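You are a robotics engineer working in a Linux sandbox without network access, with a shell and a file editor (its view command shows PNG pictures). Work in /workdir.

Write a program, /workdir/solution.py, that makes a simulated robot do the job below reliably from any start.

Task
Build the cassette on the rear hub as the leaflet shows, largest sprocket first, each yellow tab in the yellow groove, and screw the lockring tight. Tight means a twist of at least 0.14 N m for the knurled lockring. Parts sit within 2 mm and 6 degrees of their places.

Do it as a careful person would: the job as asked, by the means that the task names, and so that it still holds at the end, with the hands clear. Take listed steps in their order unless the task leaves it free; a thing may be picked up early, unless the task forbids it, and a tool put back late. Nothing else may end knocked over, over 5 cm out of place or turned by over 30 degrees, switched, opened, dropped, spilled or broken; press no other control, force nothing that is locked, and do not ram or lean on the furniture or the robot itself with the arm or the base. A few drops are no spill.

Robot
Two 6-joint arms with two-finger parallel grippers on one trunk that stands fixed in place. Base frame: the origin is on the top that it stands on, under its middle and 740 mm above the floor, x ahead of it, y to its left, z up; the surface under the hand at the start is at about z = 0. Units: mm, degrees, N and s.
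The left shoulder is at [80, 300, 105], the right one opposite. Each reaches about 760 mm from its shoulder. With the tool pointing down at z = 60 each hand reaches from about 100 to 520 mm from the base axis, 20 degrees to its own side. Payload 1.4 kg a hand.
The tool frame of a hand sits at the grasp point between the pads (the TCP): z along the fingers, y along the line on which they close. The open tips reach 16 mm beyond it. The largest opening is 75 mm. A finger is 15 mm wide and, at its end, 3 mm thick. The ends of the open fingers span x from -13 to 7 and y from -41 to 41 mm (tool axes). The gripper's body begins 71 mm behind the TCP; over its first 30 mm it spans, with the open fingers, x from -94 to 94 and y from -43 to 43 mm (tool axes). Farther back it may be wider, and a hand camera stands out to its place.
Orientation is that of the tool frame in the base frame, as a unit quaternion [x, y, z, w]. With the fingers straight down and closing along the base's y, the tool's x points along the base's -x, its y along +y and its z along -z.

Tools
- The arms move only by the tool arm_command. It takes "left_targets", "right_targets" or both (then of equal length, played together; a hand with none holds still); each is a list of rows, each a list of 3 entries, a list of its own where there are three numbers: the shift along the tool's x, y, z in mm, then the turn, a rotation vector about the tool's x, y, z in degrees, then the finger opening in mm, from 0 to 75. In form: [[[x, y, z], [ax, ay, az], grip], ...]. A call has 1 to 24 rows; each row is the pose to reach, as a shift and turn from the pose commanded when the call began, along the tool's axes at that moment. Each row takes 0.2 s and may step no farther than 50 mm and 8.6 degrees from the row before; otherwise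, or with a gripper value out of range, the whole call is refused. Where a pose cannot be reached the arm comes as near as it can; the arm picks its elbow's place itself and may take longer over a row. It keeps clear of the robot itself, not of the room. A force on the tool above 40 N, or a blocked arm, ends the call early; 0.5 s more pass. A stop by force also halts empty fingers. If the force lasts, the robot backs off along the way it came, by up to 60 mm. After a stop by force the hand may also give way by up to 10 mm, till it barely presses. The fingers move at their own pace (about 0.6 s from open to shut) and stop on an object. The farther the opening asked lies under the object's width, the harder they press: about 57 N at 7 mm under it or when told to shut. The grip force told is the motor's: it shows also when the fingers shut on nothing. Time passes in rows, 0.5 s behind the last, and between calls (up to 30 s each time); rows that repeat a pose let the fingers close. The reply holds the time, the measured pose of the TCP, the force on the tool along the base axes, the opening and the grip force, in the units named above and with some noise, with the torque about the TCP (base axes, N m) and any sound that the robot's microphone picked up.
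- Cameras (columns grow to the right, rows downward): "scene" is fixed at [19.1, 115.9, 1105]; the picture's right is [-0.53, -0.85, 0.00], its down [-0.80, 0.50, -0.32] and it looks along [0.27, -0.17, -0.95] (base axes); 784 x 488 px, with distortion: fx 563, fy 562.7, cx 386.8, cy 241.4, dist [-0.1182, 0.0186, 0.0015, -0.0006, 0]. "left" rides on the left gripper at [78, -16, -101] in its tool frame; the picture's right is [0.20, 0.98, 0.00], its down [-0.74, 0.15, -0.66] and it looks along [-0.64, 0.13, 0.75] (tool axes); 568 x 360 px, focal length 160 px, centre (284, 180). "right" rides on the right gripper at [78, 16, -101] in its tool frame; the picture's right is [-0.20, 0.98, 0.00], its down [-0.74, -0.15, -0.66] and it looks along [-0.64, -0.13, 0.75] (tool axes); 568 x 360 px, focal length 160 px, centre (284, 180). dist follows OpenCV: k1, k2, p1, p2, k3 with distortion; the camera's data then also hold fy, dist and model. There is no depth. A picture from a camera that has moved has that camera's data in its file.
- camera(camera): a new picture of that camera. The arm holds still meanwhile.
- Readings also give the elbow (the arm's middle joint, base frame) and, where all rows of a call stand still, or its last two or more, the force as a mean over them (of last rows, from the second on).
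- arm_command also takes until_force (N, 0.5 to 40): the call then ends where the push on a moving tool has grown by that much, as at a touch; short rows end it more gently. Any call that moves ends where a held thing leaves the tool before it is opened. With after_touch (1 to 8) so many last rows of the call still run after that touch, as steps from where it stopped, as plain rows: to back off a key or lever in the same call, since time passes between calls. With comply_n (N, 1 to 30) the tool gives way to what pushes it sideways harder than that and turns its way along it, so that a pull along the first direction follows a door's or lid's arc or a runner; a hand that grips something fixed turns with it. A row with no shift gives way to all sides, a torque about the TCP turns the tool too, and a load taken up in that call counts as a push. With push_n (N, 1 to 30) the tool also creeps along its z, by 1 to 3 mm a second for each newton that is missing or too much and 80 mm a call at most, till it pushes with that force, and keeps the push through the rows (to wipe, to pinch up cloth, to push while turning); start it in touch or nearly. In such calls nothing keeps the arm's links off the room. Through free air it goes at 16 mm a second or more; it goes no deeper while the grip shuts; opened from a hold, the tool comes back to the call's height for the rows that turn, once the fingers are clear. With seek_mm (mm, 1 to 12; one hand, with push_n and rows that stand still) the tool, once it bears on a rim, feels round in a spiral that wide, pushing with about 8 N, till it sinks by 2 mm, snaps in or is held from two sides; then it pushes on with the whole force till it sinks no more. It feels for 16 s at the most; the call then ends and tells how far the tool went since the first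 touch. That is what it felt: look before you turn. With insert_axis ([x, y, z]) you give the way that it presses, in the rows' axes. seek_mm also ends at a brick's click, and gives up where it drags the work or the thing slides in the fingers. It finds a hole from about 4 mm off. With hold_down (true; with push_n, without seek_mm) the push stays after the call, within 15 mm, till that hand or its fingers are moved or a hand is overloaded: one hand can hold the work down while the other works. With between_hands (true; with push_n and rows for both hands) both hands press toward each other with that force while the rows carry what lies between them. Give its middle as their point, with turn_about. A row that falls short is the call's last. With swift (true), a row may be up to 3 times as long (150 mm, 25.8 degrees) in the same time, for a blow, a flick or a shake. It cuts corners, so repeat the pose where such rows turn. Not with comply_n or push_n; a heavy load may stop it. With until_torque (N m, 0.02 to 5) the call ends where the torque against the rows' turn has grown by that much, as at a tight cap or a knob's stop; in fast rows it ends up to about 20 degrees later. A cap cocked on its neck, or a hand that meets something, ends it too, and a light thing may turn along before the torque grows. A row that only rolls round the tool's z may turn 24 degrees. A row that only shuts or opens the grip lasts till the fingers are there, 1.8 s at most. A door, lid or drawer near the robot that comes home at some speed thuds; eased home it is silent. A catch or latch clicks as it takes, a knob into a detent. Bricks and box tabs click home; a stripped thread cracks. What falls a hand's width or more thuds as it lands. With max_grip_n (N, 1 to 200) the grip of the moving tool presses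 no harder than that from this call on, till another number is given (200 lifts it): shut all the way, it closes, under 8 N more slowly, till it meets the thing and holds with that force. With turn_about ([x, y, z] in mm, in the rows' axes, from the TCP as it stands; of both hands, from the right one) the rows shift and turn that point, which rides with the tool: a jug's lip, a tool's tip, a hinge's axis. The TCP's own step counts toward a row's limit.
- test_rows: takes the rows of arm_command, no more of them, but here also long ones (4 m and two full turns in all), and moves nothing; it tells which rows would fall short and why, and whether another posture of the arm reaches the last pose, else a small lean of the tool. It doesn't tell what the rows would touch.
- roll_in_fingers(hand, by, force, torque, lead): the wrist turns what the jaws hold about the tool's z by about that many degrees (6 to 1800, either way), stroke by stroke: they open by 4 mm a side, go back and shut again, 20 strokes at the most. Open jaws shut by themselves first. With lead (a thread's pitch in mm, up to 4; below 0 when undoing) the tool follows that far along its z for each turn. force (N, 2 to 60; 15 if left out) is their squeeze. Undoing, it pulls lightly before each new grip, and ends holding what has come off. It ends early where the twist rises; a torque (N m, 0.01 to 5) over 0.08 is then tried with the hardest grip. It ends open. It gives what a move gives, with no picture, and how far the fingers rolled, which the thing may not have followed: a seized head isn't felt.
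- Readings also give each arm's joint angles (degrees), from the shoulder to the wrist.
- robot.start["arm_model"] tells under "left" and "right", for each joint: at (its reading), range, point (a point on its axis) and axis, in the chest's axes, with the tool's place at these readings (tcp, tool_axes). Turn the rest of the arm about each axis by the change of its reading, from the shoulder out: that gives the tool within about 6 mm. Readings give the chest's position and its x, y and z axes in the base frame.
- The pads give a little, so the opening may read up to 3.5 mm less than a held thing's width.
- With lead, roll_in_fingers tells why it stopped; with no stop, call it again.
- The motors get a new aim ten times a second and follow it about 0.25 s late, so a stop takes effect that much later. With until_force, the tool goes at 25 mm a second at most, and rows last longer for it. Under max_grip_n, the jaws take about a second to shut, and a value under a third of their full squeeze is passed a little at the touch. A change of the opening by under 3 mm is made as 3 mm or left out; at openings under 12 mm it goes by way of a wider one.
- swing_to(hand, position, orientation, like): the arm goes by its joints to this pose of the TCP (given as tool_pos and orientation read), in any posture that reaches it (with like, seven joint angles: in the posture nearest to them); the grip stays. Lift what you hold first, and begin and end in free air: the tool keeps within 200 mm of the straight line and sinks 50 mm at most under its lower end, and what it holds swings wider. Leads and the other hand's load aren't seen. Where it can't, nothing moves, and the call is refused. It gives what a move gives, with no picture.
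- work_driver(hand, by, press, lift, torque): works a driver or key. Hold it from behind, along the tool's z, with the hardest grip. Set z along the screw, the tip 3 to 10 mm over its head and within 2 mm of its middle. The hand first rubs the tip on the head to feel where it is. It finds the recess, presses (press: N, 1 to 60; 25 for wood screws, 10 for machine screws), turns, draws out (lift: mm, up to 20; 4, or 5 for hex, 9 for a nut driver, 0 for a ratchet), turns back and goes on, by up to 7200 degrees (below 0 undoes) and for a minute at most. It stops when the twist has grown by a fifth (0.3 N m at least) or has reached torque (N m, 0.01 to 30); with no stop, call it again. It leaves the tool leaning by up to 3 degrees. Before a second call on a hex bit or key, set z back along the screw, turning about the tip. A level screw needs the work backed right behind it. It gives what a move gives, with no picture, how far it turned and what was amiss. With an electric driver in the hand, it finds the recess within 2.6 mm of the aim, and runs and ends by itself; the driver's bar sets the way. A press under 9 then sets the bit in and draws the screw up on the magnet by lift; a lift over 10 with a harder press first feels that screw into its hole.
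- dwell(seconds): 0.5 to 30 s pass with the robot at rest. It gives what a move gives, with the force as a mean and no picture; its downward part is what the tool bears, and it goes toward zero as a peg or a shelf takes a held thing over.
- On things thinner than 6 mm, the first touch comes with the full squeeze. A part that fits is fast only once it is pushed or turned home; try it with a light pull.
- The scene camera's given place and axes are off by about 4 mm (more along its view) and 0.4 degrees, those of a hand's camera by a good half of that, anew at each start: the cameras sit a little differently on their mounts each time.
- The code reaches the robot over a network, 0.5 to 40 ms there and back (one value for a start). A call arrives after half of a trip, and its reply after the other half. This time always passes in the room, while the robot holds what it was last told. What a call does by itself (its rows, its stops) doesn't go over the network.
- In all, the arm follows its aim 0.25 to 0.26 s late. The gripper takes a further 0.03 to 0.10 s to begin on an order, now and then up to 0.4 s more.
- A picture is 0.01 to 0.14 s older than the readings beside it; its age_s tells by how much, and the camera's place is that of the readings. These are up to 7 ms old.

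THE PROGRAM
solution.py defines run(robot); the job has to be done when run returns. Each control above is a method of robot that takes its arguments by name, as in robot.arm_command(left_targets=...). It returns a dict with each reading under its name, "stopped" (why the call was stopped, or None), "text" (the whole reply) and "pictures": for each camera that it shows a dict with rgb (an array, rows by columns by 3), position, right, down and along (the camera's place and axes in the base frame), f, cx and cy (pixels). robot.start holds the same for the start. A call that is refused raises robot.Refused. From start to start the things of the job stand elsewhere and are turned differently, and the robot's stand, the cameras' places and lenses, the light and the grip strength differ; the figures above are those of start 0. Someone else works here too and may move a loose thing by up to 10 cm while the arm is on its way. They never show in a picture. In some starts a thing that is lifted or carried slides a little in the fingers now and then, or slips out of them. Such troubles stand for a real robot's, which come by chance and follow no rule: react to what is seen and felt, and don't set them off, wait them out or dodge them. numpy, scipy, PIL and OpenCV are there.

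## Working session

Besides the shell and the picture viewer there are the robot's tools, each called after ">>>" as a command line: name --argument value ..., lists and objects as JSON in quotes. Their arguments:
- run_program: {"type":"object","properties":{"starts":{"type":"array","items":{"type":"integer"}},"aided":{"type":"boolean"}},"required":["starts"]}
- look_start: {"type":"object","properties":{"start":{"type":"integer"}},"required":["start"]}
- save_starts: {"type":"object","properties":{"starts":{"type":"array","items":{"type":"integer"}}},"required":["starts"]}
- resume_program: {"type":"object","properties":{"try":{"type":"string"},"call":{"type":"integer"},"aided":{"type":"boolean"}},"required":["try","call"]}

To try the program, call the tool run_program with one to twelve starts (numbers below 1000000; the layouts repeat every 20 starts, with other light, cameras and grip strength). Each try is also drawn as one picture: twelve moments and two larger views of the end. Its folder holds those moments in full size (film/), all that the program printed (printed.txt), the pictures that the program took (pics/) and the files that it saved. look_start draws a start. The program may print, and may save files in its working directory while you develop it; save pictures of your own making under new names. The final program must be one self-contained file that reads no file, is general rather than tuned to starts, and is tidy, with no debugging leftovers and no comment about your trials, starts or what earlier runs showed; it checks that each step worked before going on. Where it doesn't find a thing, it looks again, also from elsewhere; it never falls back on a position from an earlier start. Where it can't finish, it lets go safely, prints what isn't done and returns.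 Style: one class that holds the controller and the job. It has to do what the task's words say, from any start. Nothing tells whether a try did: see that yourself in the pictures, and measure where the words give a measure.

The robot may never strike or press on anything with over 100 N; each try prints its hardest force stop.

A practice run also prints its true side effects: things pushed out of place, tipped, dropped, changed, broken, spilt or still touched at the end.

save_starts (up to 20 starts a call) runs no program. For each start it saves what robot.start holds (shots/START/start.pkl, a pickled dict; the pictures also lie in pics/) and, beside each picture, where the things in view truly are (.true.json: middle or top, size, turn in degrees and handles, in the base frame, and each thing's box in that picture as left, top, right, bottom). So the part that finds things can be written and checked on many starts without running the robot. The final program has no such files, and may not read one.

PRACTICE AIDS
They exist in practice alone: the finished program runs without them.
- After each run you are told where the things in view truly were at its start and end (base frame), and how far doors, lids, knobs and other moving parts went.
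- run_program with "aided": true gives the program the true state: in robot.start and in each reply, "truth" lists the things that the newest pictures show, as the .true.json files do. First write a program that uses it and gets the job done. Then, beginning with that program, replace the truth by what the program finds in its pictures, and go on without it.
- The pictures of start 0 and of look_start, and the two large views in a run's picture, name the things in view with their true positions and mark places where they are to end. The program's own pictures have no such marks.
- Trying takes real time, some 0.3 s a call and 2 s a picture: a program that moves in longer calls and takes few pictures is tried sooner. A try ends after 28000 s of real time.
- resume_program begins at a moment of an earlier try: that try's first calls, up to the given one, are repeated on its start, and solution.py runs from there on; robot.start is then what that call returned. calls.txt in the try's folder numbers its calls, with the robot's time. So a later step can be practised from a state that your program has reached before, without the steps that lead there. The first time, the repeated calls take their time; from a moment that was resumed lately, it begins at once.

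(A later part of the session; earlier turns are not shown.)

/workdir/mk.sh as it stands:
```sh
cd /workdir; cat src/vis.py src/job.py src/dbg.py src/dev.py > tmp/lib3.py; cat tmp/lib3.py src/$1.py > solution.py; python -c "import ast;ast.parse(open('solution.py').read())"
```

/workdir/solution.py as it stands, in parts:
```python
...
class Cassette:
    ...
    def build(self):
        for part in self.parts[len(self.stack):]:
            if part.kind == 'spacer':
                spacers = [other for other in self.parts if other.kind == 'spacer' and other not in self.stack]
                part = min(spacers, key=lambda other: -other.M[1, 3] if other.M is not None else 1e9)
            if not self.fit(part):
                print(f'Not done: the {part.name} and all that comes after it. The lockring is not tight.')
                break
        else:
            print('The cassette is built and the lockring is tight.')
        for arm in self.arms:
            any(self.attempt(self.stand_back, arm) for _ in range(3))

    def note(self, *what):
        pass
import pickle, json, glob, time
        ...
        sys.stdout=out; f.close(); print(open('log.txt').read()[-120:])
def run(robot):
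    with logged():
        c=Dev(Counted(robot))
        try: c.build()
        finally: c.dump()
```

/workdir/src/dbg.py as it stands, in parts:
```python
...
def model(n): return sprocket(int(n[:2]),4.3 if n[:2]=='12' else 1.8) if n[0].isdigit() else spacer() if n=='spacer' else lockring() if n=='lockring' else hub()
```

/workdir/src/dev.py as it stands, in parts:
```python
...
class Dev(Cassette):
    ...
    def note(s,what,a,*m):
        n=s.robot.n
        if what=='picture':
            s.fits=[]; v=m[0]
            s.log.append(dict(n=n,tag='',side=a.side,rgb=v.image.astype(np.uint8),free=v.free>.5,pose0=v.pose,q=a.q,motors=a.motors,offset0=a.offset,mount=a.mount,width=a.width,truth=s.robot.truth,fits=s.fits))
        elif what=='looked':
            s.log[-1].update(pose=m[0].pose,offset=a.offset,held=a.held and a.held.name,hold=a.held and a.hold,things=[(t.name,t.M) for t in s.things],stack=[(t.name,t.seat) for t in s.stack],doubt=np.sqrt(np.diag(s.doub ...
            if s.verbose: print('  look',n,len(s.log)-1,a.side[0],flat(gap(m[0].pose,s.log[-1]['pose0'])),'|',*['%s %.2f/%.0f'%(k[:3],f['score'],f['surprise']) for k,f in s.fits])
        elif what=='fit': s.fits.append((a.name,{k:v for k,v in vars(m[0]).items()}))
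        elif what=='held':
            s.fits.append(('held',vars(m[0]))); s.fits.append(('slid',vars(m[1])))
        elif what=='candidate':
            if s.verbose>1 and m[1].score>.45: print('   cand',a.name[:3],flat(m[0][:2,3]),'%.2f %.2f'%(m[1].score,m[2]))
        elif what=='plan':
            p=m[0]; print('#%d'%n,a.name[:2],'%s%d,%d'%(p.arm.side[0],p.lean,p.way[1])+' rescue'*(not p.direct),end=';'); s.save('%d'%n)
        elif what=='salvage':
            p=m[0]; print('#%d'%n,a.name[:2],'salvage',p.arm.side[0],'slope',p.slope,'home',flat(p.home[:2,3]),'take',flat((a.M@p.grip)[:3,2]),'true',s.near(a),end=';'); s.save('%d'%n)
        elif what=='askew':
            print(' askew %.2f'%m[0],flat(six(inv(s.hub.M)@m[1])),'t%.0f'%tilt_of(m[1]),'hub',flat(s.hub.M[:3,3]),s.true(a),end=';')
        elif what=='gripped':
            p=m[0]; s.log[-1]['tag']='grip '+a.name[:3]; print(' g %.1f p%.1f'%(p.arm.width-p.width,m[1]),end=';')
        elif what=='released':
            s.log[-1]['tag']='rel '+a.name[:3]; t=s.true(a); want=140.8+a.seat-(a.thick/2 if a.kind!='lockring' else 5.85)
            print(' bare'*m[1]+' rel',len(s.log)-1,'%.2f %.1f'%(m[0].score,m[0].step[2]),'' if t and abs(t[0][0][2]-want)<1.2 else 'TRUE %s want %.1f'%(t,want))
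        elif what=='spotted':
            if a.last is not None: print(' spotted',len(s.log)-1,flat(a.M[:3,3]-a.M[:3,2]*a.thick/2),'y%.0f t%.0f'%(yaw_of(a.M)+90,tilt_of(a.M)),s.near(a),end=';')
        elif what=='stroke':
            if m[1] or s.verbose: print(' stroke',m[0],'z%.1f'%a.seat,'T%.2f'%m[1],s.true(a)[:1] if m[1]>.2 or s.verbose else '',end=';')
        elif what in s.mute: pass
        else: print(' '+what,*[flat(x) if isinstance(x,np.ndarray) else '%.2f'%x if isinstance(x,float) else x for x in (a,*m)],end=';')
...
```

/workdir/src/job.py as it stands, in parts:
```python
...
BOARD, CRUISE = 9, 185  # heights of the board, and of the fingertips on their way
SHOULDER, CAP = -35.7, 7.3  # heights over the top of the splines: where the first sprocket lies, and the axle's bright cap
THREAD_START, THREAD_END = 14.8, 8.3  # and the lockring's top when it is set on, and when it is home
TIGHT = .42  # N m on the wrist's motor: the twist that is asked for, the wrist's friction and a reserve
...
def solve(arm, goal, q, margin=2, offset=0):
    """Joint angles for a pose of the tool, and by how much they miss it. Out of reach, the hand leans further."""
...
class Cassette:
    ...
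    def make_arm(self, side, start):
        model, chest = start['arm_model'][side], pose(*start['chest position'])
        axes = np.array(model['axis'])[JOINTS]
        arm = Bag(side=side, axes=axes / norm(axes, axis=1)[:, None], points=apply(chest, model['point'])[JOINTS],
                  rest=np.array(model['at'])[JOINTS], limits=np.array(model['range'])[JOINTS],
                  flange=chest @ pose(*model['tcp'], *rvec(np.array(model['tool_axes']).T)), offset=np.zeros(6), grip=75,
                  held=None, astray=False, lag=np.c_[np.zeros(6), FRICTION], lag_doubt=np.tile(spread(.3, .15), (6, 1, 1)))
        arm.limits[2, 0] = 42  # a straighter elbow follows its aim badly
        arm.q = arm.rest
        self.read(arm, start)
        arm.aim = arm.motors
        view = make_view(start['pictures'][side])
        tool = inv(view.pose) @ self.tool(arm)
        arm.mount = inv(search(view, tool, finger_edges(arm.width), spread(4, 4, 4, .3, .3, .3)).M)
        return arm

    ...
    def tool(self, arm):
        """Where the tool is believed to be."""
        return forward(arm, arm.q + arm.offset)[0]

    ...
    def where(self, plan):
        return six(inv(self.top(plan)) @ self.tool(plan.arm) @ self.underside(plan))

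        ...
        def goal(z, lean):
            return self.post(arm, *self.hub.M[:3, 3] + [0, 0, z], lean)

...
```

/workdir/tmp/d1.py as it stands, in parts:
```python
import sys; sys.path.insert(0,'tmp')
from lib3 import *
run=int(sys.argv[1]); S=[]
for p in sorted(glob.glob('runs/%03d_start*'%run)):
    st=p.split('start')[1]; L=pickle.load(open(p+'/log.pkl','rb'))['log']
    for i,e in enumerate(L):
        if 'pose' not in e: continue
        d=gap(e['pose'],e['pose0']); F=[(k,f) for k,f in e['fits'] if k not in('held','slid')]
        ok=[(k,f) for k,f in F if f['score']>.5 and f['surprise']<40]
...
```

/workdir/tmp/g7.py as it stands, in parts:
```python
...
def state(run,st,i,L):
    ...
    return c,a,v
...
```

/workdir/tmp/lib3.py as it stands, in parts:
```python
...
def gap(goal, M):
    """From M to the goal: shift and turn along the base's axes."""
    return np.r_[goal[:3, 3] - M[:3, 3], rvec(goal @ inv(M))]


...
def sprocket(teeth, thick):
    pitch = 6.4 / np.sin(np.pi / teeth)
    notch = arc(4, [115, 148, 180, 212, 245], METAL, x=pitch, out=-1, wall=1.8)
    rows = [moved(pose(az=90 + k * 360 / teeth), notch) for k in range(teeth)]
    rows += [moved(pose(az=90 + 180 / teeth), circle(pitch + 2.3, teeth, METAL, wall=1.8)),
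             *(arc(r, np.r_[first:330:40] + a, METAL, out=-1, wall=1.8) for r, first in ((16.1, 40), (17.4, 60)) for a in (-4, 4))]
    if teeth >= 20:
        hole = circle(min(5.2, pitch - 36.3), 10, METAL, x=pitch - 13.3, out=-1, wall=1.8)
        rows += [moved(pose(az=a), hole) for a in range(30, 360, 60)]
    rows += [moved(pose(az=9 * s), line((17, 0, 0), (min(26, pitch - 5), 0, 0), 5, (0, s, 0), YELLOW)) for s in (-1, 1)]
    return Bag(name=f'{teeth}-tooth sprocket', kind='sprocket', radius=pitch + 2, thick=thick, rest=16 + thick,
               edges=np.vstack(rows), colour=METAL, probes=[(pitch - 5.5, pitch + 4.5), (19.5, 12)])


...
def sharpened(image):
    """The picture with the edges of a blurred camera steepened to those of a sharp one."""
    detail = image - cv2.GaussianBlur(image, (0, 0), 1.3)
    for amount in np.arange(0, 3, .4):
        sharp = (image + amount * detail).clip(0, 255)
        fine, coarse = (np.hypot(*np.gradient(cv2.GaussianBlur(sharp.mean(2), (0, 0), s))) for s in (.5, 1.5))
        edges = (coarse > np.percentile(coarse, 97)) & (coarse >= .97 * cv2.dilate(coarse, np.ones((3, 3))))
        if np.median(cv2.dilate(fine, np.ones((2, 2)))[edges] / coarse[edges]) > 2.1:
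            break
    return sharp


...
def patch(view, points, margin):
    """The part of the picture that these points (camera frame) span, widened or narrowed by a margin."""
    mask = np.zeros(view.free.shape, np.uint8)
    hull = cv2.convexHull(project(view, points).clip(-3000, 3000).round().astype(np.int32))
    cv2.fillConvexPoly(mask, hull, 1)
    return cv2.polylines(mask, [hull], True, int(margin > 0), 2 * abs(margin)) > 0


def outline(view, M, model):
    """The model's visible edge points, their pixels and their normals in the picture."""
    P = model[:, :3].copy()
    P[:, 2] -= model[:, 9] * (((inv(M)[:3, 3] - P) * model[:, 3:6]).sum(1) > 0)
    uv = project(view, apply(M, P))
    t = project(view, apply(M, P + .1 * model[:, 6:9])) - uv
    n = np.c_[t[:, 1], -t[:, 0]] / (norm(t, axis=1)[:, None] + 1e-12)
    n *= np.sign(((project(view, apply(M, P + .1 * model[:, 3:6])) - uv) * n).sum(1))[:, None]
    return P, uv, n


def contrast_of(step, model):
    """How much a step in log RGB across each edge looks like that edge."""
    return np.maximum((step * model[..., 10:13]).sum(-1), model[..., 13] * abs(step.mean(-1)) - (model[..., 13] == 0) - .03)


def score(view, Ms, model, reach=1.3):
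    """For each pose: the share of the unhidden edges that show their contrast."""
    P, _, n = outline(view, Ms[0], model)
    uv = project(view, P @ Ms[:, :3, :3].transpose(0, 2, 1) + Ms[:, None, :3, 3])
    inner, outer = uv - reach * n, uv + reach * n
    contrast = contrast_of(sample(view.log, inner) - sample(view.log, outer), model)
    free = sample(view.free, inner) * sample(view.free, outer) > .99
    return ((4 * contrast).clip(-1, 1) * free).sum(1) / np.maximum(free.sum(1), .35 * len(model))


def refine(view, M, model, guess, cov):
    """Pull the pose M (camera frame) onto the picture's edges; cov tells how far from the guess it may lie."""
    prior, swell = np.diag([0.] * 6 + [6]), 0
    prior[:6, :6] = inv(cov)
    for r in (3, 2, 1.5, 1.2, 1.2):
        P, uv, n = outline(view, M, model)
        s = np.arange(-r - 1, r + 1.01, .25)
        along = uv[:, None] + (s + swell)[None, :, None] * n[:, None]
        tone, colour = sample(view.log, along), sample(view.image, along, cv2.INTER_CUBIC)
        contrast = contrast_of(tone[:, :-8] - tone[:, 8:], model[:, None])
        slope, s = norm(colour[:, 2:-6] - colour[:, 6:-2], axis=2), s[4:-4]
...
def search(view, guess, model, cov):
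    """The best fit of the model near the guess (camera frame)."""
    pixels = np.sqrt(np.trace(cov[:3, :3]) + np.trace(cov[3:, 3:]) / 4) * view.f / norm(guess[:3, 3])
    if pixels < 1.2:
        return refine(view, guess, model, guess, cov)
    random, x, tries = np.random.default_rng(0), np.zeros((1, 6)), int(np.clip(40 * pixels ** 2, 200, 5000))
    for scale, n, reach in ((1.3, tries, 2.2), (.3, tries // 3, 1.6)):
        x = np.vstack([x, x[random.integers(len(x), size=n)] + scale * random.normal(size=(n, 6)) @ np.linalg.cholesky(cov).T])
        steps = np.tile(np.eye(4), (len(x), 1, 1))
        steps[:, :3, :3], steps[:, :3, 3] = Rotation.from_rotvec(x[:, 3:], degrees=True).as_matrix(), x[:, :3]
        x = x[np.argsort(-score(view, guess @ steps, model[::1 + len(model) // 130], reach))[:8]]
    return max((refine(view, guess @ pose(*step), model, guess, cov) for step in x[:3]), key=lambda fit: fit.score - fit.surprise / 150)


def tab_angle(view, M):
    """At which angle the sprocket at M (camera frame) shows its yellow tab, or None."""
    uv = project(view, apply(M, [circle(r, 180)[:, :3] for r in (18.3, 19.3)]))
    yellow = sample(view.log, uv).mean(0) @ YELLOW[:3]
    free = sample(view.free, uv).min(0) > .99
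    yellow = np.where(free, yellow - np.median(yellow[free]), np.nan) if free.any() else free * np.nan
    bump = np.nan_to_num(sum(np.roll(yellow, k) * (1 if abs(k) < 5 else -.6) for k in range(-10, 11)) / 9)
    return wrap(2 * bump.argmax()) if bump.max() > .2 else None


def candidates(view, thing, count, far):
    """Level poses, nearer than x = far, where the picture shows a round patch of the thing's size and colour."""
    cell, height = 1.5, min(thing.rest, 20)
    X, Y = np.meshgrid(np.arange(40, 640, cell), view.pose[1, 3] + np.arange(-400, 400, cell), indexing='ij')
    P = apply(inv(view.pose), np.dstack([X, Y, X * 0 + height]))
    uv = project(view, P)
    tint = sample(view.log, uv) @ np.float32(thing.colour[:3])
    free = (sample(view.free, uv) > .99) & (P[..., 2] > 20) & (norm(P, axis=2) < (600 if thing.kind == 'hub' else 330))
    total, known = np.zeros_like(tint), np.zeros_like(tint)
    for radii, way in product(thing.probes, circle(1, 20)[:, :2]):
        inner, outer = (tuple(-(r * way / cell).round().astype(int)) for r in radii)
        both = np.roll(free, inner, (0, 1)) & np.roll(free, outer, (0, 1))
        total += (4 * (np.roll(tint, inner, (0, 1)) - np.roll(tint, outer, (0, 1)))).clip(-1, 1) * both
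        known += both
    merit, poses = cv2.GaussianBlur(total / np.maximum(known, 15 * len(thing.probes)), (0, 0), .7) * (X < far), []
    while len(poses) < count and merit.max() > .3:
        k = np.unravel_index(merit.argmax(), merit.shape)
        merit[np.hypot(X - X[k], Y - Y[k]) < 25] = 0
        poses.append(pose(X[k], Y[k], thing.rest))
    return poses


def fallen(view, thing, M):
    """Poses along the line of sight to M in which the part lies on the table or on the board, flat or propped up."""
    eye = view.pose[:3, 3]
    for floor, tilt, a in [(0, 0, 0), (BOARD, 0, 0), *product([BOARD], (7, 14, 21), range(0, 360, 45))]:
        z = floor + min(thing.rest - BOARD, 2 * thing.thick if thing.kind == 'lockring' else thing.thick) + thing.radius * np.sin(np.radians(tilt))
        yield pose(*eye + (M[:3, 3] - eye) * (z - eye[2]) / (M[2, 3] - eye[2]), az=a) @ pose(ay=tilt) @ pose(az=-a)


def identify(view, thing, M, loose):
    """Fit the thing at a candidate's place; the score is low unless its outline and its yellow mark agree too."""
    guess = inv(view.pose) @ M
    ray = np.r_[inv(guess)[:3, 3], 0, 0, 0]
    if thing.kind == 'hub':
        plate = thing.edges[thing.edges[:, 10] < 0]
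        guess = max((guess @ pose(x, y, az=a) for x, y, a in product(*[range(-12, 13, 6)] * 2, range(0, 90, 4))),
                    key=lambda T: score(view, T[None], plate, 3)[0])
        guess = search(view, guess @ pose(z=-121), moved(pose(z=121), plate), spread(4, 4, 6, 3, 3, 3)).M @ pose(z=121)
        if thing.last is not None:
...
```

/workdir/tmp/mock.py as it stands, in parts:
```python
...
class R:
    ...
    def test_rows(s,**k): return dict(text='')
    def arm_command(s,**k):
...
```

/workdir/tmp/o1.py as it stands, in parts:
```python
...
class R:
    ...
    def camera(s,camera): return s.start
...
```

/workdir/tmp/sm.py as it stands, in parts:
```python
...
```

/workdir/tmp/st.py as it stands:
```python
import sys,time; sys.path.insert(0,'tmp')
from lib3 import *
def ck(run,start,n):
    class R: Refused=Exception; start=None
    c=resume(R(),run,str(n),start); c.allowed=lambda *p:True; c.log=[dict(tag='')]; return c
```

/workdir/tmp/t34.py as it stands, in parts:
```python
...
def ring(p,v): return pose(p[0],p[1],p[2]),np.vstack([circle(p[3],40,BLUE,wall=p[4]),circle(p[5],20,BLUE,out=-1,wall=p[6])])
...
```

```bash
cd /workdir && cp src/job.py old/job_056b.py && cp src/vis.py old/vis_056b.py && cat > src/vis.py <<'EOF'
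"""Builds a cassette on a rear hub, largest sprocket first, and screws the lockring tight.

The hand cameras find the hub and the parts by fitting edge models to their pictures. Every fit also corrects the belief
of where the soft arms are. Each part is picked up, hooked onto the splines at a tilt and let down, and a picture has to
show it in its place before the next one is taken. The lockring is turned in strokes till it withstands the wrist.
Units are mm, degrees, N and N m; poses are 4 x 4 matrices.
"""
from itertools import product

import cv2
import numpy as np
from numpy.linalg import inv, norm
from scipy.spatial.transform import Rotation


class Bag:
    """A record with named fields that equals only itself."""

    def __init__(self, **fields):
        vars(self).update(fields)


# Poses.


def rvec(M):
    return np.degrees(Rotation.from_matrix(M[:3, :3]).as_rotvec())


def pose(x=0, y=0, z=0, ax=0, ay=0, az=0):
    """The pose with this place and rotation vector."""
    M = np.eye(4)
    M[:3, :3], M[:3, 3] = cv2.Rodrigues(np.radians(np.array([ax, ay, az], float)))[0], (x, y, z)
    return M


def six(M):
    return np.r_[M[:3, 3], rvec(M)]


def apply(M, P):
    return np.asarray(P) @ M[:3, :3].T + M[:3, 3]


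def gap(goal, M):
    """From M to the goal: shift and turn along the base's axes."""
    return np.r_[goal[:3, 3] - M[:3, 3], rvec(goal @ inv(M))]


def nudged(M, step):
    return pose(*M[:3, 3] + step[:3], *step[3:]) @ pose(0, 0, 0, *rvec(M))


def bearing(v):
    return np.degrees(np.arctan2(v[1], v[0]))


def yaw_of(M):
    return bearing([M[0, 0] + M[1, 1], M[1, 0] - M[0, 1]])


def tilt_of(M):
    return np.degrees(np.arccos(np.clip(M[2, 2], -1, 1)))


def wrap(a, period=360):
    return (a + period / 2) % period - period / 2


def spread(*sigmas):
    """The covariance of independent errors."""
    return np.diag(np.square(np.array(sigmas, float)))


# Edge models. A row holds a point, its outward normal, its tangent, the height of the wall under it,
# weights on log RGB that give more inside the edge than outside, and a weight on mere brightness steps.
# A part's origin is the middle of its top face, with x towards its yellow tab. "rest" is the height of that
# face while the part waits, and "probes" are pairs of radii on and off the thing's colour.

METAL, YELLOW, RED, BLUE = (-1, 0, 1, .5), (.5, .5, -1, 0), (1, -1, 0, 0), (-1, 0, 1, 0)
DARK, LIGHT = (-.33, -.33, -.33, 0), (.33, .33, .33, 0)


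def arc(r, angles, colour=DARK, x=0, z=0, out=1, wall=0):
    a = np.radians(angles)
    N = np.c_[np.cos(a), np.sin(a), 0 * a]
    return np.c_[N * r + [x, 0, z], out * N, np.cross([0, 0, 1], N), np.tile([wall, *colour], (len(a), 1))]


def circle(r, n, colour=DARK, **more):
    return arc(r, np.arange(n) * 360 / n, colour, **more)


def line(a, b, n, normal, colour, wall=0):
    a, b = np.array(a, float), np.array(b, float)
    P = a + (b - a) * ((np.arange(n) + .5) / n)[:, None]
    return np.c_[P, np.tile([*normal, *(b - a) / norm(b - a), wall, *colour], (n, 1))]


def moved(M, model):
    R = M[:3, :3].T
    return np.c_[apply(M, model[:, :3]), model[:, 3:6] @ R, model[:, 6:9] @ R, model[:, 9:]]


def sprocket(teeth, thick):
    """Its edges are the notches and tips of its teeth, the splines of its bore, its holes and its tab."""
    pitch = 6.4 / np.sin(np.pi / teeth)
    notch = arc(4, [115, 148, 180, 212, 245], METAL, x=pitch, out=-1, wall=1.8)
    rows = [moved(pose(az=90 + k * 360 / teeth), notch) for k in range(teeth)]
    rows += [moved(pose(az=90 + 180 / teeth), circle(pitch + 2.3, teeth, METAL, wall=1.8))]
    rows += [arc(r, np.r_[first:330:40] + a, METAL, out=-1, wall=1.8)
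             for r, first in ((16.1, 40), (17.4, 60)) for a in (-4, 4)]
    if teeth >= 20:
        hole = circle(min(5.2, pitch - 36.3), 10, METAL, x=pitch - 13.3, out=-1, wall=1.8)
        rows += [moved(pose(az=a), hole) for a in range(30, 360, 60)]
    rows += [moved(pose(az=9 * s), line((17, 0, 0), (min(26, pitch - 5), 0, 0), 5, (0, s, 0), YELLOW)) for s in (-1, 1)]
    return Bag(name=f'{teeth}-tooth sprocket', kind='sprocket', radius=pitch + 2, thick=thick, rest=16 + thick,
               edges=np.vstack(rows), colour=METAL, probes=[(pitch - 5.5, pitch + 4.5), (19.5, 12)])


def spacer():
    edges = np.vstack([circle(20.25, 60, RED, wall=2.5), circle(17.7, 60, RED, out=-1, wall=2.5)])
    return Bag(name='spacer', kind='spacer', radius=20.25, thick=2.5, rest=18.5, edges=edges, colour=RED,
               probes=[(19, 24), (19, 14)])


def lockring():
    edges = np.vstack([circle(19.2, 72, BLUE, wall=6.5), circle(8.6, 24, BLUE, out=-1, wall=6.5)])
    return Bag(name='lockring', kind='lockring', radius=19.2, thick=6.5, rest=20.7, edges=edges, colour=(-.4, 0, .4, 0),
               probes=[(15, 25), (15, 25), (14, 3)])


def hub():
    """Its edges are its foot plate and its yellow groove. The origin is the top of the splines, x faces the groove."""
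    side = line((59.75, -56, -121.3), (59.75, 56, -121.3), 24, (1, 0, 0), BLUE, wall=8.7)
    rows = [moved(pose(az=a), side) for a in (90, 180, 270)] + [side[[0, 1, 2, -3, -2, -1]]]
    rows += [line((15.8, 3.9 * s, -35), (15.8, 3.9 * s, -1), 12, (0, s, 0), YELLOW) for s in (-1, 1)]
    rows += [line((r, -2.8, z), (r, 2.8, z), 8, (0, 0, s), YELLOW) for r, z, s in ((15, .3, 1), (15.8, -36.6, -1))]
    return Bag(name='hub', kind='hub', radius=85, thick=121.3, rest=140.8, edges=np.vstack(rows),
               colour=(-.4, .1, .3, 0), probes=[(54, 88), (45, 88)])


def finger_corners(width, side):
    """The corners of a finger's outline, in the tool."""
    corners = (6.2, 0, 15), (-5.6, 0, 14.3), (-36.4, 0, -28.4), (7.4, 2.2, 14.5), (8.9, 6.3, -14.5), (9.8, 21.6, -53.9)
    return (np.array(corners) + [0, width / 2, 0]) * [1, side, 1]


def finger_edges(width):
    rows = []
    for s in (-1, 1):
        near, far, back, outer, knee, root = finger_corners(width, s)
        rows += [line(near, far, 4, (0, -s, 0), DARK), line(far, back, 16, (0, -s, 0), DARK),
                 line(near, outer, 2, (1, 0, 1), DARK), line(outer, knee, 10, (0, s, 0), DARK),
                 line(knee, root, 14, (0, s, 0), DARK)]
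    return np.vstack(rows)


# Pictures.


def sharpened(image):
    """The picture with the edges of a blurred camera steepened to those of a sharp one."""
    detail = image - cv2.GaussianBlur(image, (0, 0), 1.3)
    for amount in np.arange(0, 3, .4):
        sharp = (image + amount * detail).clip(0, 255)
        fine, coarse = (np.hypot(*np.gradient(cv2.GaussianBlur(sharp.mean(2), (0, 0), s))) for s in (.5, 1.5))
        edges = (coarse > np.percentile(coarse, 97)) & (coarse >= .97 * cv2.dilate(coarse, np.ones((3, 3))))
        if np.median(cv2.dilate(fine, np.ones((2, 2)))[edges] / coarse[edges]) > 2.1:
            break
    return sharp


def make_view(picture):
    """A picture with its camera; "free" marks the pixels that the hand and its load leave free."""
    image = sharpened(picture['rgb'].astype(np.float32))
    axes = np.array([picture['right'], picture['down'], picture['along']], float).T
    return Bag(image=image, log=np.log(cv2.GaussianBlur(image, (0, 0), .6) + 12),
               free=np.ones(image.shape[:2], np.float32), f=picture['f'],
               c=np.array([picture['cx'], picture['cy']]) - .5, pose=pose(*picture['position'], *rvec(axes)))


def project(view, P):
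    return P[..., :2] / np.maximum(P[..., 2:], 1) * view.f + view.c


def sample(image, uv, how=cv2.INTER_LINEAR):
    uv = uv.clip(-9999, 9999).astype(np.float32)
    return cv2.remap(image, uv[..., 0], uv[..., 1], how)


def patch(view, points, margin):
    """The part of the picture that these points (camera frame) span, widened or narrowed by a margin."""
    mask = np.zeros(view.free.shape, np.uint8)
    hull = cv2.convexHull(project(view, points).clip(-3000, 3000).round().astype(np.int32))
    cv2.fillConvexPoly(mask, hull, 1)
    return cv2.polylines(mask, [hull], True, int(margin > 0), 2 * abs(margin)) > 0


def outline(view, M, model):
    """The model's visible edge points, their pixels and their normals in the picture."""
    P = model[:, :3].copy()
    P[:, 2] -= model[:, 9] * (((inv(M)[:3, 3] - P) * model[:, 3:6]).sum(1) > 0)
    uv = project(view, apply(M, P))
    t = project(view, apply(M, P + .1 * model[:, 6:9])) - uv
    n = np.c_[t[:, 1], -t[:, 0]] / (norm(t, axis=1)[:, None] + 1e-12)
    n *= np.sign(((project(view, apply(M, P + .1 * model[:, 3:6])) - uv) * n).sum(1))[:, None]
    return P, uv, n


def contrast_of(step, model):
    """How much a step in log RGB across each edge looks like that edge."""
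    brightness = model[..., 13] * abs(step.mean(-1)) - (model[..., 13] == 0) - .03
    return np.maximum((step * model[..., 10:13]).sum(-1), brightness)


def score(view, Ms, model, reach=1.3):
    """For each pose: the share of the unhidden edges that show their contrast."""
    P, _, n = outline(view, Ms[0], model)
    uv = project(view, P @ Ms[:, :3, :3].transpose(0, 2, 1) + Ms[:, None, :3, 3])
    inner, outer = uv - reach * n, uv + reach * n
    contrast = contrast_of(sample(view.log, inner) - sample(view.log, outer), model)
    free = sample(view.free, inner) * sample(view.free, outer) > .99
    return ((4 * contrast).clip(-1, 1) * free).sum(1) / np.maximum(free.sum(1), .35 * len(model))


def refine(view, M, model, guess, cov):
    """Pull the pose M (camera frame) onto the picture's edges; cov tells how far from the guess it may lie.
    A seventh unknown is the fraction of a pixel by which all outlines look swollen."""
    prior, swell = np.diag([0.] * 6 + [6]), 0
    prior[:6, :6] = inv(cov)
    for r in (3, 2, 1.5, 1.2, 1.2):
        P, uv, n = outline(view, M, model)
        s = np.arange(-r - 1, r + 1.01, .25)
        along = uv[:, None] + (s + swell)[None, :, None] * n[:, None]
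        tone, colour = sample(view.log, along), sample(view.image, along, cv2.INTER_CUBIC)
        contrast = contrast_of(tone[:, :-8] - tone[:, 8:], model[:, None])
        slope, s = norm(colour[:, 2:-6] - colour[:, 6:-2], axis=2), s[4:-4]
        merit = contrast.clip(0, .3) * (np.sqrt(slope) if r < 2.5 else 1) * np.exp(-.5 * (s / (1.5 * r)) ** 2)
        k = merit.argmax(1)
        away = abs(s - s[k][:, None])
        peak = np.maximum(merit - .6 * merit.max(1)[:, None], 0) * (away < 1.3) + 1e-9 * (away == 0)
        found = uv + (peak @ s / peak.sum(1) + swell)[:, None] * n
        trust = (contrast[np.arange(len(k)), k] / .2).clip(0, 1) ** 2 * (k > 0) * (k < len(s) - 1)
        trust *= sample(view.free, along).min(1) > .99
        for _ in range(3):
            C = apply(M, P)
            depth, nf = np.maximum(C[:, 2:], 1), n * view.f
            miss = ((project(view, C) - found) * n).sum(1) + swell
            grad = np.c_[nf, -(nf * C[:, :2] / depth).sum(1)] / depth @ M[:3, :3]
            J = np.c_[grad, np.radians(np.cross(P, grad)), np.ones(len(P))]
            w = 2 * trust / (1 + (3 * miss / r) ** 2)
            H = J.T @ (J * w[:, None]) + prior
            x = -np.linalg.solve(H, J.T @ (w * miss) + prior @ np.r_[six(inv(guess) @ M), swell])
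            M, swell = M @ pose(*x[:6]), swell + x[6]
    step = six(inv(guess) @ M)
    return Bag(M=M, cov=inv(H)[:6, :6], step=step, surprise=step @ prior[:6, :6] @ step,
               score=score(view, M[None], model)[0])


def search(view, guess, model, cov):
    """The best fit of the model near the guess (camera frame)."""
    pixels = np.sqrt(np.trace(cov[:3, :3]) + np.trace(cov[3:, 3:]) / 4) * view.f / norm(guess[:3, 3])
    if pixels < 1.2:
        return refine(view, guess, model, guess, cov)
    random, x, count = np.random.default_rng(0), np.zeros((1, 6)), int(np.clip(40 * pixels ** 2, 200, 5000))
    for scale, n, reach in ((1.3, count, 2.2), (.3, count // 3, 1.6)):
        parents = x[random.integers(len(x), size=n)]
        x = np.vstack([x, parents + scale * random.normal(size=(n, 6)) @ np.linalg.cholesky(cov).T])
        steps = np.tile(np.eye(4), (len(x), 1, 1))
        steps[:, :3, :3], steps[:, :3, 3] = Rotation.from_rotvec(x[:, 3:], degrees=True).as_matrix(), x[:, :3]
        x = x[np.argsort(-score(view, guess @ steps, model[::1 + len(model) // 130], reach))[:8]]
    fits = [refine(view, guess @ pose(*step), model, guess, cov) for step in x[:3]]
    return max(fits, key=lambda fit: fit.score - fit.surprise / 150)


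def tab_angle(view, M):
    """At which angle the sprocket at M (camera frame) shows its yellow tab, or None."""
    uv = project(view, apply(M, [circle(r, 180)[:, :3] for r in (18.3, 19.3)]))
    yellow = sample(view.log, uv).mean(0) @ YELLOW[:3]
    free = sample(view.free, uv).min(0) > .99
    yellow = np.where(free, yellow - np.median(yellow[free]), np.nan) if free.any() else free * np.nan
    bump = np.nan_to_num(sum(np.roll(yellow, k) * (1 if abs(k) < 5 else -.6) for k in range(-10, 11)) / 9)
    return wrap(2 * bump.argmax()) if bump.max() > .2 else None


def candidates(view, thing, count, far):
    """Level poses, nearer than x = far, where the picture shows a round patch of the thing's size and colour."""
    cell, height, sight = 1.5, min(thing.rest, 20), 600 if thing.kind == 'hub' else 330
    X, Y = np.meshgrid(np.arange(40, 640, cell), view.pose[1, 3] + np.arange(-400, 400, cell), indexing='ij')
    P = apply(inv(view.pose), np.dstack([X, Y, X * 0 + height]))
    uv = project(view, P)
    tint = sample(view.log, uv) @ np.float32(thing.colour[:3])
    free = (sample(view.free, uv) > .99) & (P[..., 2] > 20) & (norm(P, axis=2) < sight)
    total, known = np.zeros_like(tint), np.zeros_like(tint)
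    for radii, way in product(thing.probes, circle(1, 20)[:, :2]):
        inner, outer = (tuple(-(r * way / cell).round().astype(int)) for r in radii)
        both = np.roll(free, inner, (0, 1)) & np.roll(free, outer, (0, 1))
        total += (4 * (np.roll(tint, inner, (0, 1)) - np.roll(tint, outer, (0, 1)))).clip(-1, 1) * both
        known += both
    merit, poses = cv2.GaussianBlur(total / np.maximum(known, 15 * len(thing.probes)), (0, 0), .7) * (X < far), []
    while len(poses) < count and merit.max() > .3:
        k = np.unravel_index(merit.argmax(), merit.shape)
        merit[np.hypot(X - X[k], Y - Y[k]) < 25] = 0
        poses.append(pose(X[k], Y[k], thing.rest))
    return poses


def fallen(view, thing, M):
    """Poses along the line of sight to M in which the part lies on the table or on the board, flat or propped up."""
    eye, height = view.pose[:3, 3], min(thing.rest - BOARD, thing.thick * (2 if thing.kind == 'lockring' else 1))
    for floor, tilt, a in [(0, 0, 0), (BOARD, 0, 0), *product([BOARD], (7, 14, 21), range(0, 360, 45))]:
        z = floor + height + thing.radius * np.sin(np.radians(tilt))
        yield pose(*eye + (M[:3, 3] - eye) * (z - eye[2]) / (M[2, 3] - eye[2]), az=a) @ pose(ay=tilt) @ pose(az=-a)


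def identify_hub(view, thing, M):
    """Fit the hub's square plate at a candidate's place. The groove, or an earlier look, tells which side is which."""
    plate, groove = thing.edges[thing.edges[:, 10] < 0], thing.edges[thing.edges[:, 10] > 0]
    guess, grid = inv(view.pose) @ M, product(range(-12, 13, 6), range(-12, 13, 6), range(0, 90, 4))
    guess = max((guess @ pose(x, y, az=a) for x, y, a in grid), key=lambda T: score(view, T[None], plate, 3)[0])
    guess = search(view, guess @ pose(z=-121), moved(pose(z=121), plate), spread(4, 4, 6, 3, 3, 3)).M @ pose(z=121)
    if thing.last is not None:
        turn = 90 * round(yaw_of(inv(view.pose @ guess) @ thing.last) / 90)
        return search(view, guess @ pose(az=turn), plate, spread(3, 3, 3, 1, 1, 1))
    fits = [search(view, guess @ pose(az=a), thing.edges, spread(3, 3, 3, 1, 1, 1)) for a in range(0, 360, 90)]
    for fit in fits:
        marks = [score(view, fit.M[None], rows)[0] + .1 for rows in (groove, groove[:12], groove[12:24])]
        fit.score = min(fit.score, *marks) * (abs(bearing(inv(fit.M)[:3, 3])) < 80)
    return max(fits, key=lambda fit: fit.score)


def identify(view, thing, M, loose):
    """Fit the thing at a candidate's place; the score is low unless its outline and its yellow mark agree too."""
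    if thing.kind == 'hub':
        return identify_hub(view, thing, M)
    guess = inv(view.pose) @ M
    if thing.kind == 'sprocket':
        guess = guess @ pose(az=tab_angle(view, guess) or 0)
    ray = np.r_[inv(guess)[:3, 3], 0, 0, 0]
    fit = search(view, guess, thing.edges, spread(2, 2, loose, loose, loose, 2.5) + 1e-4 * np.outer(ray, ray))
    fit.score = min(fit.score, score(view, fit.M[None], thing.edges[:len(thing.edges) // 2], 1)[0])
    if thing.kind == 'sprocket':
        angle = tab_angle(view, fit.M)
        fit.score *= angle is not None and abs(angle) < 6
    else:
        fit.score -= .12  # a plain ring fits more easily than teeth do
    return fit
EOF
awk 'length>120{print FILENAME": "FNR": "length}' src/vis.py; awk 'length>120{print FNR": "$0}' src/job.py; grep -n "rms\|swell\|hold_score" src/dbg.py src/dev.py tmp/l.py tmp/s.py tmp/sm.py tmp/d1.py tmp/st.py | cut -c1-160
```

```text
14: SHOULDER, CAP = -35.7, 7.3  # heights over the top of the splines: where the first sprocket lies, and the axle's bright cap
100:                   flange=chest @ pose(*model['tcp'], *rvec(np.array(model['tool_axes']).T)), offset=np.zeros(6), grip=75,
101:                   held=None, astray=False, lag=np.c_[np.zeros(6), FRICTION], lag_doubt=np.tile(spread(.3, .15), (6, 1, 1)))
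113:         told = pose(*reply[side + '_tool_pos'], *Rotation.from_quat(reply[side + '_orientation']).as_rotvec(degrees=True))
125:         reply = self.robot.arm_command(**{arm.side + '_targets': [[row[:3], row[3:], arm.grip] for row in rows]}, **options)
165:             arm.lag[j] = np.clip(arm.lag[j] + gain * np.clip(q[j] + PLAY[j] * way[j] - arm.motors[j], -.7, .7), (-.8, .1), (.8, 1.2))
194:         """Bring a part (pose in the tool) within these bounds of the goal, by those joints that are worth their scatter."""
264:         for r, z in discs + [(part.radius, part.M[2, 3] - self.hub.M[2, 3]) for part in self.parts if part is not thing and self.on_hub(part)]:
276:         return (free * (100 / norm(P, axis=1)) ** 2).sum() * (free.sum() > (25 if thing in self.stack else .3 * len(thing.edges)))
282:         H[:, arm.slot], H[:, thing.slot] = -forward(arm, arm.q + arm.offset, inv(self.tool(arm)) @ thing.M)[1], np.eye(6)
305:         for points in finger_corners(arm.width, 1), finger_corners(arm.width, -1), list(product((-35, 25), (-65, 65), (-55, -110))):
310:         covered = [part for k, part in enumerate(self.stack[:-1]) if k and (part.kind == 'spacer' or k < len(self.stack) - 2)]
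319:         """Fit these things one after another. If they disagree, the first may be a tooth off or have been moved: begin with another."""
343:         fit, slid = (search(view, guess, edges, axes.T @ cov @ axes) for cov in (spread(.7, .3, .7, 1, 2, 1), spread(4, 1, 4, 3, 8, 5)))
359:                 if thing.last is not None and thing is not self.hub and fit.score < .9 and self.is_vacant(view, thing, M):
360:                     fit = max((identify(view, thing, T, 2.5) for T in fallen(view, thing, M)), key=lambda fit: fit.score)
364:             thing, M = next((thing for thing in lost if thing.name == name and thing.M is None), None), view.pose @ fit.M
366:                 z = thing.rest if level else min(thing.rest, BOARD + thing.thick, thing.thick, key=lambda z: abs(z - M[2, 3]))
383:                 seen = eye + (M[:3, 3] - eye) * ((other.M[2, 3] - eye[2]) / (M[2, 3] - eye[2]) if other.M[2, 3] < 90 else 1)
430:         hanging = [self.hub.M @ pose(az=a) @ pose(15, ay=t) @ pose(16, z=1, az=-a) for t in (32, 44, 56, 68) for a in range(0, 360, 20)]
496:             return pose(az=yaw) @ hand(lean, (min(h / slope, 11.5) - h * slope) / 2, side * (part.radius + 16) / 2, -depth)
505:                 yaw, at_hub, dip = turn - yaw_of(part.M) + (yaw_of(self.hub.M) if part.kind == 'spacer' else to_part), to_hub, to_hub
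512:             cost = abs(lean - 14) + .05 * askew + .02 * norm(arm.points[0] - part.M[:3, 3]) + 3 * part.tried.count((arm, turn, side))
516:             yield Bag(arm=arm, part=part, wide=wide, width=width, tilt=tilt, below=depth - part.thick, turn=dip, direct=direct,
517:                       frame=pose(az=yaw - at_hub + dip), grip=grip(yaw, side, lean, depth), cost=cost, way=(arm, turn, side), lean=lean)
524:                 goals = [self.top(plan) @ pose(z=z, ay=t) @ inv(plan.frame) @ plan.grip for z, t in ((0, 8 * plan.wide), (12, plan.tilt))]
525:                 if (self.reaches(plan.arm, *goals) if direct else self.resting(plan.arm, part, plan.grip) is not None) and self.allowed(plan.arm, part.M @ plan.grip):
545:         goals = raised(self.tool(arm), CRUISE), raised(goal, CRUISE), pose(*8 * inwards / norm(inwards) - [0, 0, 5]) @ goal
547:         rows = [six(origin @ forward(arm, solve(arm, goal, arm.rest, offset=arm.offset)[0])[0]).tolist() for goal in goals]
548:         return 'row 3' not in self.robot.test_rows(**{arm.side + '_targets': [[row[:3], row[3:], 60] for row in rows]})['text']
555:         solids = [(other.M, other.radius + 2, 1) for other in self.parts if other is not plan.part and other.M is not None and (high or other not in self.stack)]
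556:         points = [(x, side * (plan.width / 2 + SLACK + y), z) for side in (-1, 1) for z, back, thick in ((15, -5.6, 2.5), (5, -12, 3.6))
599:                 arm.held, arm.hold, arm.held_width, part.M, plan.direct = part, hold, arm.width, None, plan.direct and exact
630:         """The tool, in the part's frame, holding its rim by the faces; with a slope, the part is tipped up about its far edge."""
631:         return pose(az=a) @ pose(-part.radius, ay=-slope) @ pose(2 * part.radius + 3, z=-part.thick / 2, ay=-90) @ pose(az=90 * flip)
634:         """The steepest face grip in reach, and the nearest way to slide the part from it onto its rest or that of a larger one."""
640:         takes = [(arm, flip, self.face_grip(part, a, flip)) for arm, flip, a in product(self.arms, (1, -1), range(0, 360, 15))]
641:         takes.sort(key=lambda take: (part.M @ take[2])[2, 2] - norm((part.M @ take[2] - self.hub.M)[:2, 3]) / 100 + .3 * part.tried.count(take[:2]))
647:                 for plan in sorted(ways, key=lambda plan: 4 * plan.slope + norm(gap(plan.put, part.M @ grip)[3:]) + 30 * (plan.home is not part.home)):
672:         lifted, above = (pose(z=self.hub.M[2, 3] + 25 - apply(M, rim)[:, 2].min()) @ M for M in (self.tool(arm), plan.put))
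673:         carried = self.go(arm, lifted, step=8) and self.look(arm, self.hub) and self.go(arm, above, pose(z=40) @ plan.put, step=20)
708:         """Lead the held part through these places (out, across, z, tilt, yaw) while it bears inwards and down with these forces."""
717:         """Lower the tipped part at this place by the shoulder alone, till the low side of its bore is beside the splines."""
727:                 self.play(arm, [arm.q - lift * (self.where(plan)[2] - low + extra) * n / 4 for n in range(1, 5)], free=False)
736:         self.press(plan, *np.linspace((*self.where(plan)[:2], z, tilt, 0, 0, 1), (2 * k, across, z, tilt, 0, 3, 1.7), 4))
738:             self.press(plan, *[(1.5 * k, v * side, .85 * z, tilt, 1.5 * (-1) ** (n // 2), 3, 1.7) for n, v in enumerate(np.linspace(2, -2.5, 8))])
739:             self.press(plan, *[(k, v * side, .6 * z, tilt, yaw, 3, 1.7) for v, yaw in ((-1.3, 1.5), (0, 1.5), (1.5, -1.5), (.7, -1), (0, 0))])
747:                 doubtful = plan.wide and roll == 4 * side and out > -2.5 and (out < -.6 or abs(across) > .7 or abs(askew) > 1.5)
750:                 self.press(plan, *[(0, 0, z + abs(r) / 4, end, 0, r, 2.5, 1.7) for r in roll * np.array([.5, 1, 1, .5, 0, -.5, -1, -1, -.5, 0, .15, 0])])
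753:             self.press(plan, *np.linspace((k, 0, z, tilt, 0, 2.5, 1.7), (0, 0, -2.5, 0, 0, 1.5, 1.7), 6), (0, 0, -3.5, 0, 0, 0, 1.7), (0, 0, -4, 0, 0, 0, 1.7))
831:             if self.reaches(arm, *(self.hub.M @ pose(z=z) @ M for M in (poses[0], poses[-1]) for z in (ring.seat, THREAD_END))):
845:             if not any(ring in self.look(arm, ring).found for _ in range(2)) or turned > 900 and ring.seat > THREAD_START - .8:
911:         part.seat = THREAD_START if part.kind == 'lockring' else (self.stack[-1].seat if self.stack else SHOULDER) + part.thick
src/dev.py:71:        pickle.dump(dict(log=s.log,moves=s.moves,arms=[{k:v for k,v in vars(a).items() if k!='held'} for a in s.arms]),open('log.pkl','wb'))
src/dev.py:90:    c=Dev.__new__(Dev); vars(c).update(d); [vars(a).setdefault('astray',False) for a in c.arms]; c.robot=Counted(robot,n); c.log=[]; c.moves=[]; c
```

```bash
cd /workdir && cat > src/job.py <<'EOF'


# The arms.

JOINTS = [0, 1, 3, 4, 5, 6]  # which of the seven readings are joints
FRICTION = (.3, .75, .55, .42, .38, .42)  # degrees by which a moving joint trails its aim
PLAY = np.array([.17, 0, 0, 0, 0, 0])  # degrees by which a link can lie off its motor, either way
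MARGIN = np.array([5, 5, 6, 6, 8, 8])  # degrees that a plan keeps from the joints' limits
STIFFNESS = np.array([1.3, 1.3, 1.3, .45, .3, .18])  # N m per degree that a joint lies off its aim
SCATTER = np.array([.16, .12, .4, .16, .14, .14])  # degrees by which a moved joint misses
TIP = pose(6.8, 0, 15)  # the fingers' lowest corner when the hand leans back
BODY = np.array([(x, y, z) for x in (-94, -45, 0, 45, 94) for y in (-50, 0, 50) for z in (-71, -120)])


def forward(arm, q, part=np.eye(4)):
    """The pose of the tool (or of a part in it) at the joint angles q, and its change per degree of each joint."""
    M, axes, points = np.eye(4), [], []
    for axis, point, angle in zip(arm.axes, arm.points, q - arm.rest):
        axes.append(M[:3, :3] @ axis)
        points.append(apply(M, point))
        turn = pose(0, 0, 0, *axis * angle)
        turn[:3, 3] = point - turn[:3, :3] @ point
        M = M @ turn
    M = M @ arm.flange @ part
    return M, np.vstack([np.radians(np.cross(axes, M[:3, 3] - np.array(points))).T, np.array(axes).T])


def solve(arm, goal, q, margin=2, offset=0):
    """Joint angles for a pose of the tool, and by how much they miss it. Out of reach, the hand leans further."""
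    weight, low, high = np.array([1, 1, 1, .7, .7, .7]), arm.limits[:, 0] + margin, arm.limits[:, 1] - margin
    for _ in range(30):
        M, J = forward(arm, q + offset, TIP)
        miss, J = gap(goal @ TIP, M) * weight, J * weight[:, None]
        step = np.linalg.solve(J.T @ J + .001 * np.eye(6), J.T @ miss)
        J = J * ~((q <= low) & (step < 0) | (q >= high) & (step > 0))
        step = np.linalg.solve(J.T @ J + .001 * np.eye(6), J.T @ miss)
        before, q = q, np.clip(q + step / max(1, abs(step).max() / 20), low, high)
        if abs(q - before).max() < .01:
            break
    return q, norm(miss)


def targets(arm, aims, grip):
    """The robot's rows that lead from the arm's present aim through these joint angles."""
    origin = inv(forward(arm, arm.aim)[0])
    rows = [six(origin @ forward(arm, aim)[0]).tolist() for aim in aims]
    return {arm.side + '_targets': [[row[:3], row[3:], grip] for row in rows]}


def between(A, B, t):
    M = A @ pose(0, 0, 0, *rvec(inv(A) @ B) * t)
    M[:3, 3] = A[:3, 3] + (B[:3, 3] - A[:3, 3]) * t
    return M


def chain(keys, step, turn):
    """Poses along the straight lines from key to key."""
    poses = []
    for A, B in zip(keys, keys[1:]):
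        way = gap(B, A)
        n = int(max(norm(way[:3]) / step, norm(way[3:]) / turn)) + 1
        poses += [between(A, B, k / n) for k in range(1, n + 1)]
    return poses


def hand(lean, x=0, y=0, z=0):
    """The tool's pose with the fingertips at this place, the camera towards +x and the hand leaning that way."""
    return pose(x, y, z, ay=lean) @ pose(ax=180) @ inv(TIP)


def raised(M, height):
    """The tool's pose M, lifted till the fingertips are at least this high."""
    return pose(z=max(0, height - (M @ TIP)[2, 3])) @ M


# The job.

BOARD, CRUISE = 9, 185  # heights of the board, and of the fingertips on their way
SHOULDER, CAP = -35.7, 7.3  # heights over the top of the splines: of the first sprocket's seat and the axle's cap
THREAD_START, THREAD_END = 14.8, 8.3  # and of the lockring's top when it is set on, and when it is home
TIGHT = .42  # N m on the wrist's motor: the twist that is asked for, the wrist's friction and a reserve
SLACK = 6.5  # room between an open finger and the part
PATIENCE = 900  # seconds for one part


class Trouble(Exception):
    """A step did not work."""


class Cassette:
    """The controller and the job. Of each thing it keeps M (its pose, or None while that is not known), last
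    (where it was when it got lost), home (its pose on its rest) and, of a part, seat (its height on the hub)."""

    def __init__(self, robot):
        self.robot, self.hub, self.parts, self.stack = robot, hub(), [], []
        for teeth in range(28, 14, -2):
            self.parts += [sprocket(teeth, 1.8), spacer()]
        self.parts += [sprocket(14, 1.8), sprocket(12, 4.3), lockring()]
        self.things = [self.hub] + self.parts
        self.arms = [self.make_arm(side, robot.start) for side in ('left', 'right')]
        for k, item in enumerate(self.arms + self.things):
            item.slot, item.M, item.last, item.home, item.tried = slice(6 * k, 6 * k + 6), None, None, None, []
        self.doubt = np.zeros((6 * k + 6, 6 * k + 6))
        for arm in self.arms:
            joints = inv(forward(arm, arm.q)[1])
            self.doubt[arm.slot, arm.slot] = joints @ spread(5, 5, 5, 3, 3, 3) @ joints.T

    # Moving.

    def make_arm(self, side, start):
        """The arm's model and state. The fingers in its first picture show how its camera is mounted."""
        model, chest = start['arm_model'][side], pose(*start['chest position'])
        axes, points, rest, limits = (np.array(model[key])[JOINTS] for key in ('axis', 'point', 'at', 'range'))
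        arm = Bag(name=side + ' arm', side=side, axes=axes / norm(axes, axis=1)[:, None], points=apply(chest, points),
                  rest=rest, limits=limits, flange=chest @ pose(*model['tcp'], *rvec(np.array(model['tool_axes']).T)),
                  q=rest, offset=np.zeros(6), grip=75, held=None, astray=False,
                  lag=np.c_[np.zeros(6), FRICTION], lag_doubt=np.tile(spread(.3, .15), (6, 1, 1)))
        arm.limits[2, 0] = 42  # a straighter elbow follows its aim badly
        self.read(arm, start)
        arm.aim = arm.motors
        view = make_view(start['pictures'][side])
        tool = inv(view.pose) @ self.tool(arm)
        arm.mount = inv(search(view, tool, finger_edges(arm.width), spread(4, 4, 4, .3, .3, .3)).M)
        return arm

    def read(self, arm, reply):
        turn = Rotation.from_quat(reply[arm.side + '_orientation']).as_rotvec(degrees=True)
        told = pose(*reply[arm.side + '_tool_pos'], *turn)
        arm.motors = solve(arm, told, np.array(reply[arm.side + '_joint angles'])[JOINTS], -30)[0]
        arm.q = np.clip(arm.q, arm.motors - PLAY, arm.motors + PLAY)
        arm.width, self.clock = reply[arm.side + '_width'], reply['clock']

    def tool(self, arm):
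        """Where the tool is believed to be."""
        return forward(arm, arm.q + arm.offset)[0]

    def command(self, arm, aims, **options):
        """Send one call of joint aims and check that the load is still held; False if the call was cut short."""
        before, reply = arm.q, self.robot.arm_command(**targets(arm, aims, arm.grip), **options)
        for aim in aims:
            arm.q = np.clip(arm.q, aim - arm.lag @ [1, 1] - PLAY, aim - arm.lag @ [1, -1] + PLAY)
        self.read(arm, reply)
        cut = reply['stopped'] or 'out of reach' in reply['text']
        arm.aim = arm.motors if cut else aims[-1]
        travel = abs(arm.q - before)
        self.loosen(arm, *.01 + 1.2 * np.tanh(travel / 30) + np.minimum(travel, [.15, 0, 0, 0, .15, .15]))
        arm.lag_doubt += spread(.025 + .008 * travel.max(), .01 + .004 * travel.max())
        if cut:
            arm.lag[:, 0], arm.lag_doubt[:, 0, 0], arm.astray = 0, .5, True
        if arm.held and arm.width < arm.held_width - 4:
            arm.held.last, arm.held = self.tool(arm) @ arm.hold, None
            raise Trouble('it slipped out of the fingers')
        return not cut

    def play(self, arm, path, free=True, **options):
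        """Follow a list of joint angles; False if stopped. A moving joint is led by what its friction holds it back,
        and a still one is aimed at the middle of its friction, where it stays put. Moves in free air teach each
        joint's sag and friction. After a stop the robot's aim is known only roughly, till a long free move shows it."""
        aims, mark, way, far = [arm.aim], arm.q, np.zeros(6), free and abs(path[-1] - arm.q).max() > 10
        for q in path:
            moving = abs(q - mark) > .02
            way, mark = np.where(moving, np.sign(q - mark), way), np.where(moving, q, mark)
            if not free:
                way = np.clip((q - arm.q) / .15, -1, 1)
            aim = q + arm.lag[:, 0] + (arm.lag[:, 1] + PLAY) * way + (arm.motors - arm.q) * (1 - abs(way))
            aim = np.clip(aim, arm.limits[:, 0] + .3, arm.limits[:, 1] - .3)
            step = gap(forward(arm, aim)[0], forward(arm, aims[-1])[0])
            aims += list(np.linspace(aims[-1], aim, int(max(norm(step[:3]) / 42, norm(step[3:]) / 7.5)) + 2)[1:])
        for k in range(1, len(aims), 24):
            if not self.command(arm, aims[k:k + 24], **options):
                return False
        if arm.astray and far:
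            self.note('resync', arm.motors + arm.lag[:, 1] * way - arm.aim)
            arm.aim, arm.lag[:, 0], arm.astray = arm.motors + arm.lag[:, 1] * way, 0, False
            return True
        for j in np.flatnonzero(way * free):
            h, short = np.array([1, way[j]]), np.clip(q[j] + PLAY[j] * way[j] - arm.motors[j], -.7, .7)
            gain = arm.lag_doubt[j] @ h / (h @ arm.lag_doubt[j] @ h + SCATTER[j] ** 2)
            arm.lag[j] = np.clip(arm.lag[j] + gain * short, (-.8, .1), (.8, 1.2))
            arm.lag_doubt[j] -= np.outer(gain, h @ arm.lag_doubt[j])
        return True

    def follow(self, arm, goals, **options):
        """Follow a list of poses of the tool; False if stopped."""
        path = [arm.q]
        for goal in goals:
            path.append(solve(arm, goal, path[-1], offset=arm.offset)[0])
        return self.play(arm, path[1:], **options)

    def go(self, arm, *goals, step=30, **options):
        """Move the tool along straight lines, easing off at the end; False if stopped."""
        poses = chain([self.tool(arm), *goals], step, 6)
        if step > 6:
            poses[-1:] = [between(([self.tool(arm)] + poses)[-2], poses[-1], t) for t in (.65, .9, 1)]
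        return self.follow(arm, poses, **options)

    def travel(self, arm, goal):
        """Move the tool to the goal, over the hub's height unless the way is clear; False if stopped."""
        here = self.tool(arm)
        direct = all(self.clearance(M) > 40 for M in chain([here, goal], 20, 10)) and not arm.held
        low = max((here @ TIP)[2, 3], (goal @ TIP)[2, 3], 60)
        return self.go(arm, *(raised(M, low if direct else CRUISE) for M in (here, goal)), goal)

    def approach(self, arm, goal):
        if not self.travel(arm, goal):
            raise Trouble('the way was blocked')

    def settle(self, arm, goal, part, within):
        """Bring a part (pose in the tool) within these bounds of the goal, by the joints worth their scatter."""
        axes, resting = np.kron(np.eye(2), goal[:3, :3].T) / np.array(within)[:, None], False
        for nudges in range(14):
            M, J = forward(arm, arm.q + arm.offset, part)
            miss, J = axes @ gap(goal, M), axes @ J
            best, step = .8 * miss @ miss, None
            for use in product((0, 1), repeat=6):
                K = J * use
                x = np.linalg.solve(K.T @ K + .05 * np.eye(6), K.T @ miss)
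                cost = norm(miss - K @ x) ** 2 + norm(.4 * SCATTER * K) ** 2
                if cost < best:
                    best, step = cost, x
            if abs(miss).max() < 1 + nudges / 20 or step is None or abs(step).max() > 5:
                if resting:
                    break
                resting = self.play(arm, [arm.q])
            else:
                resting = not self.play(arm, [arm.q + step * share for share in (.2, .6, 1)])

    def jaws(self, arm, opening, force=200):
        arm.grip, arm.held = float(np.clip(opening, 0, 75)), None
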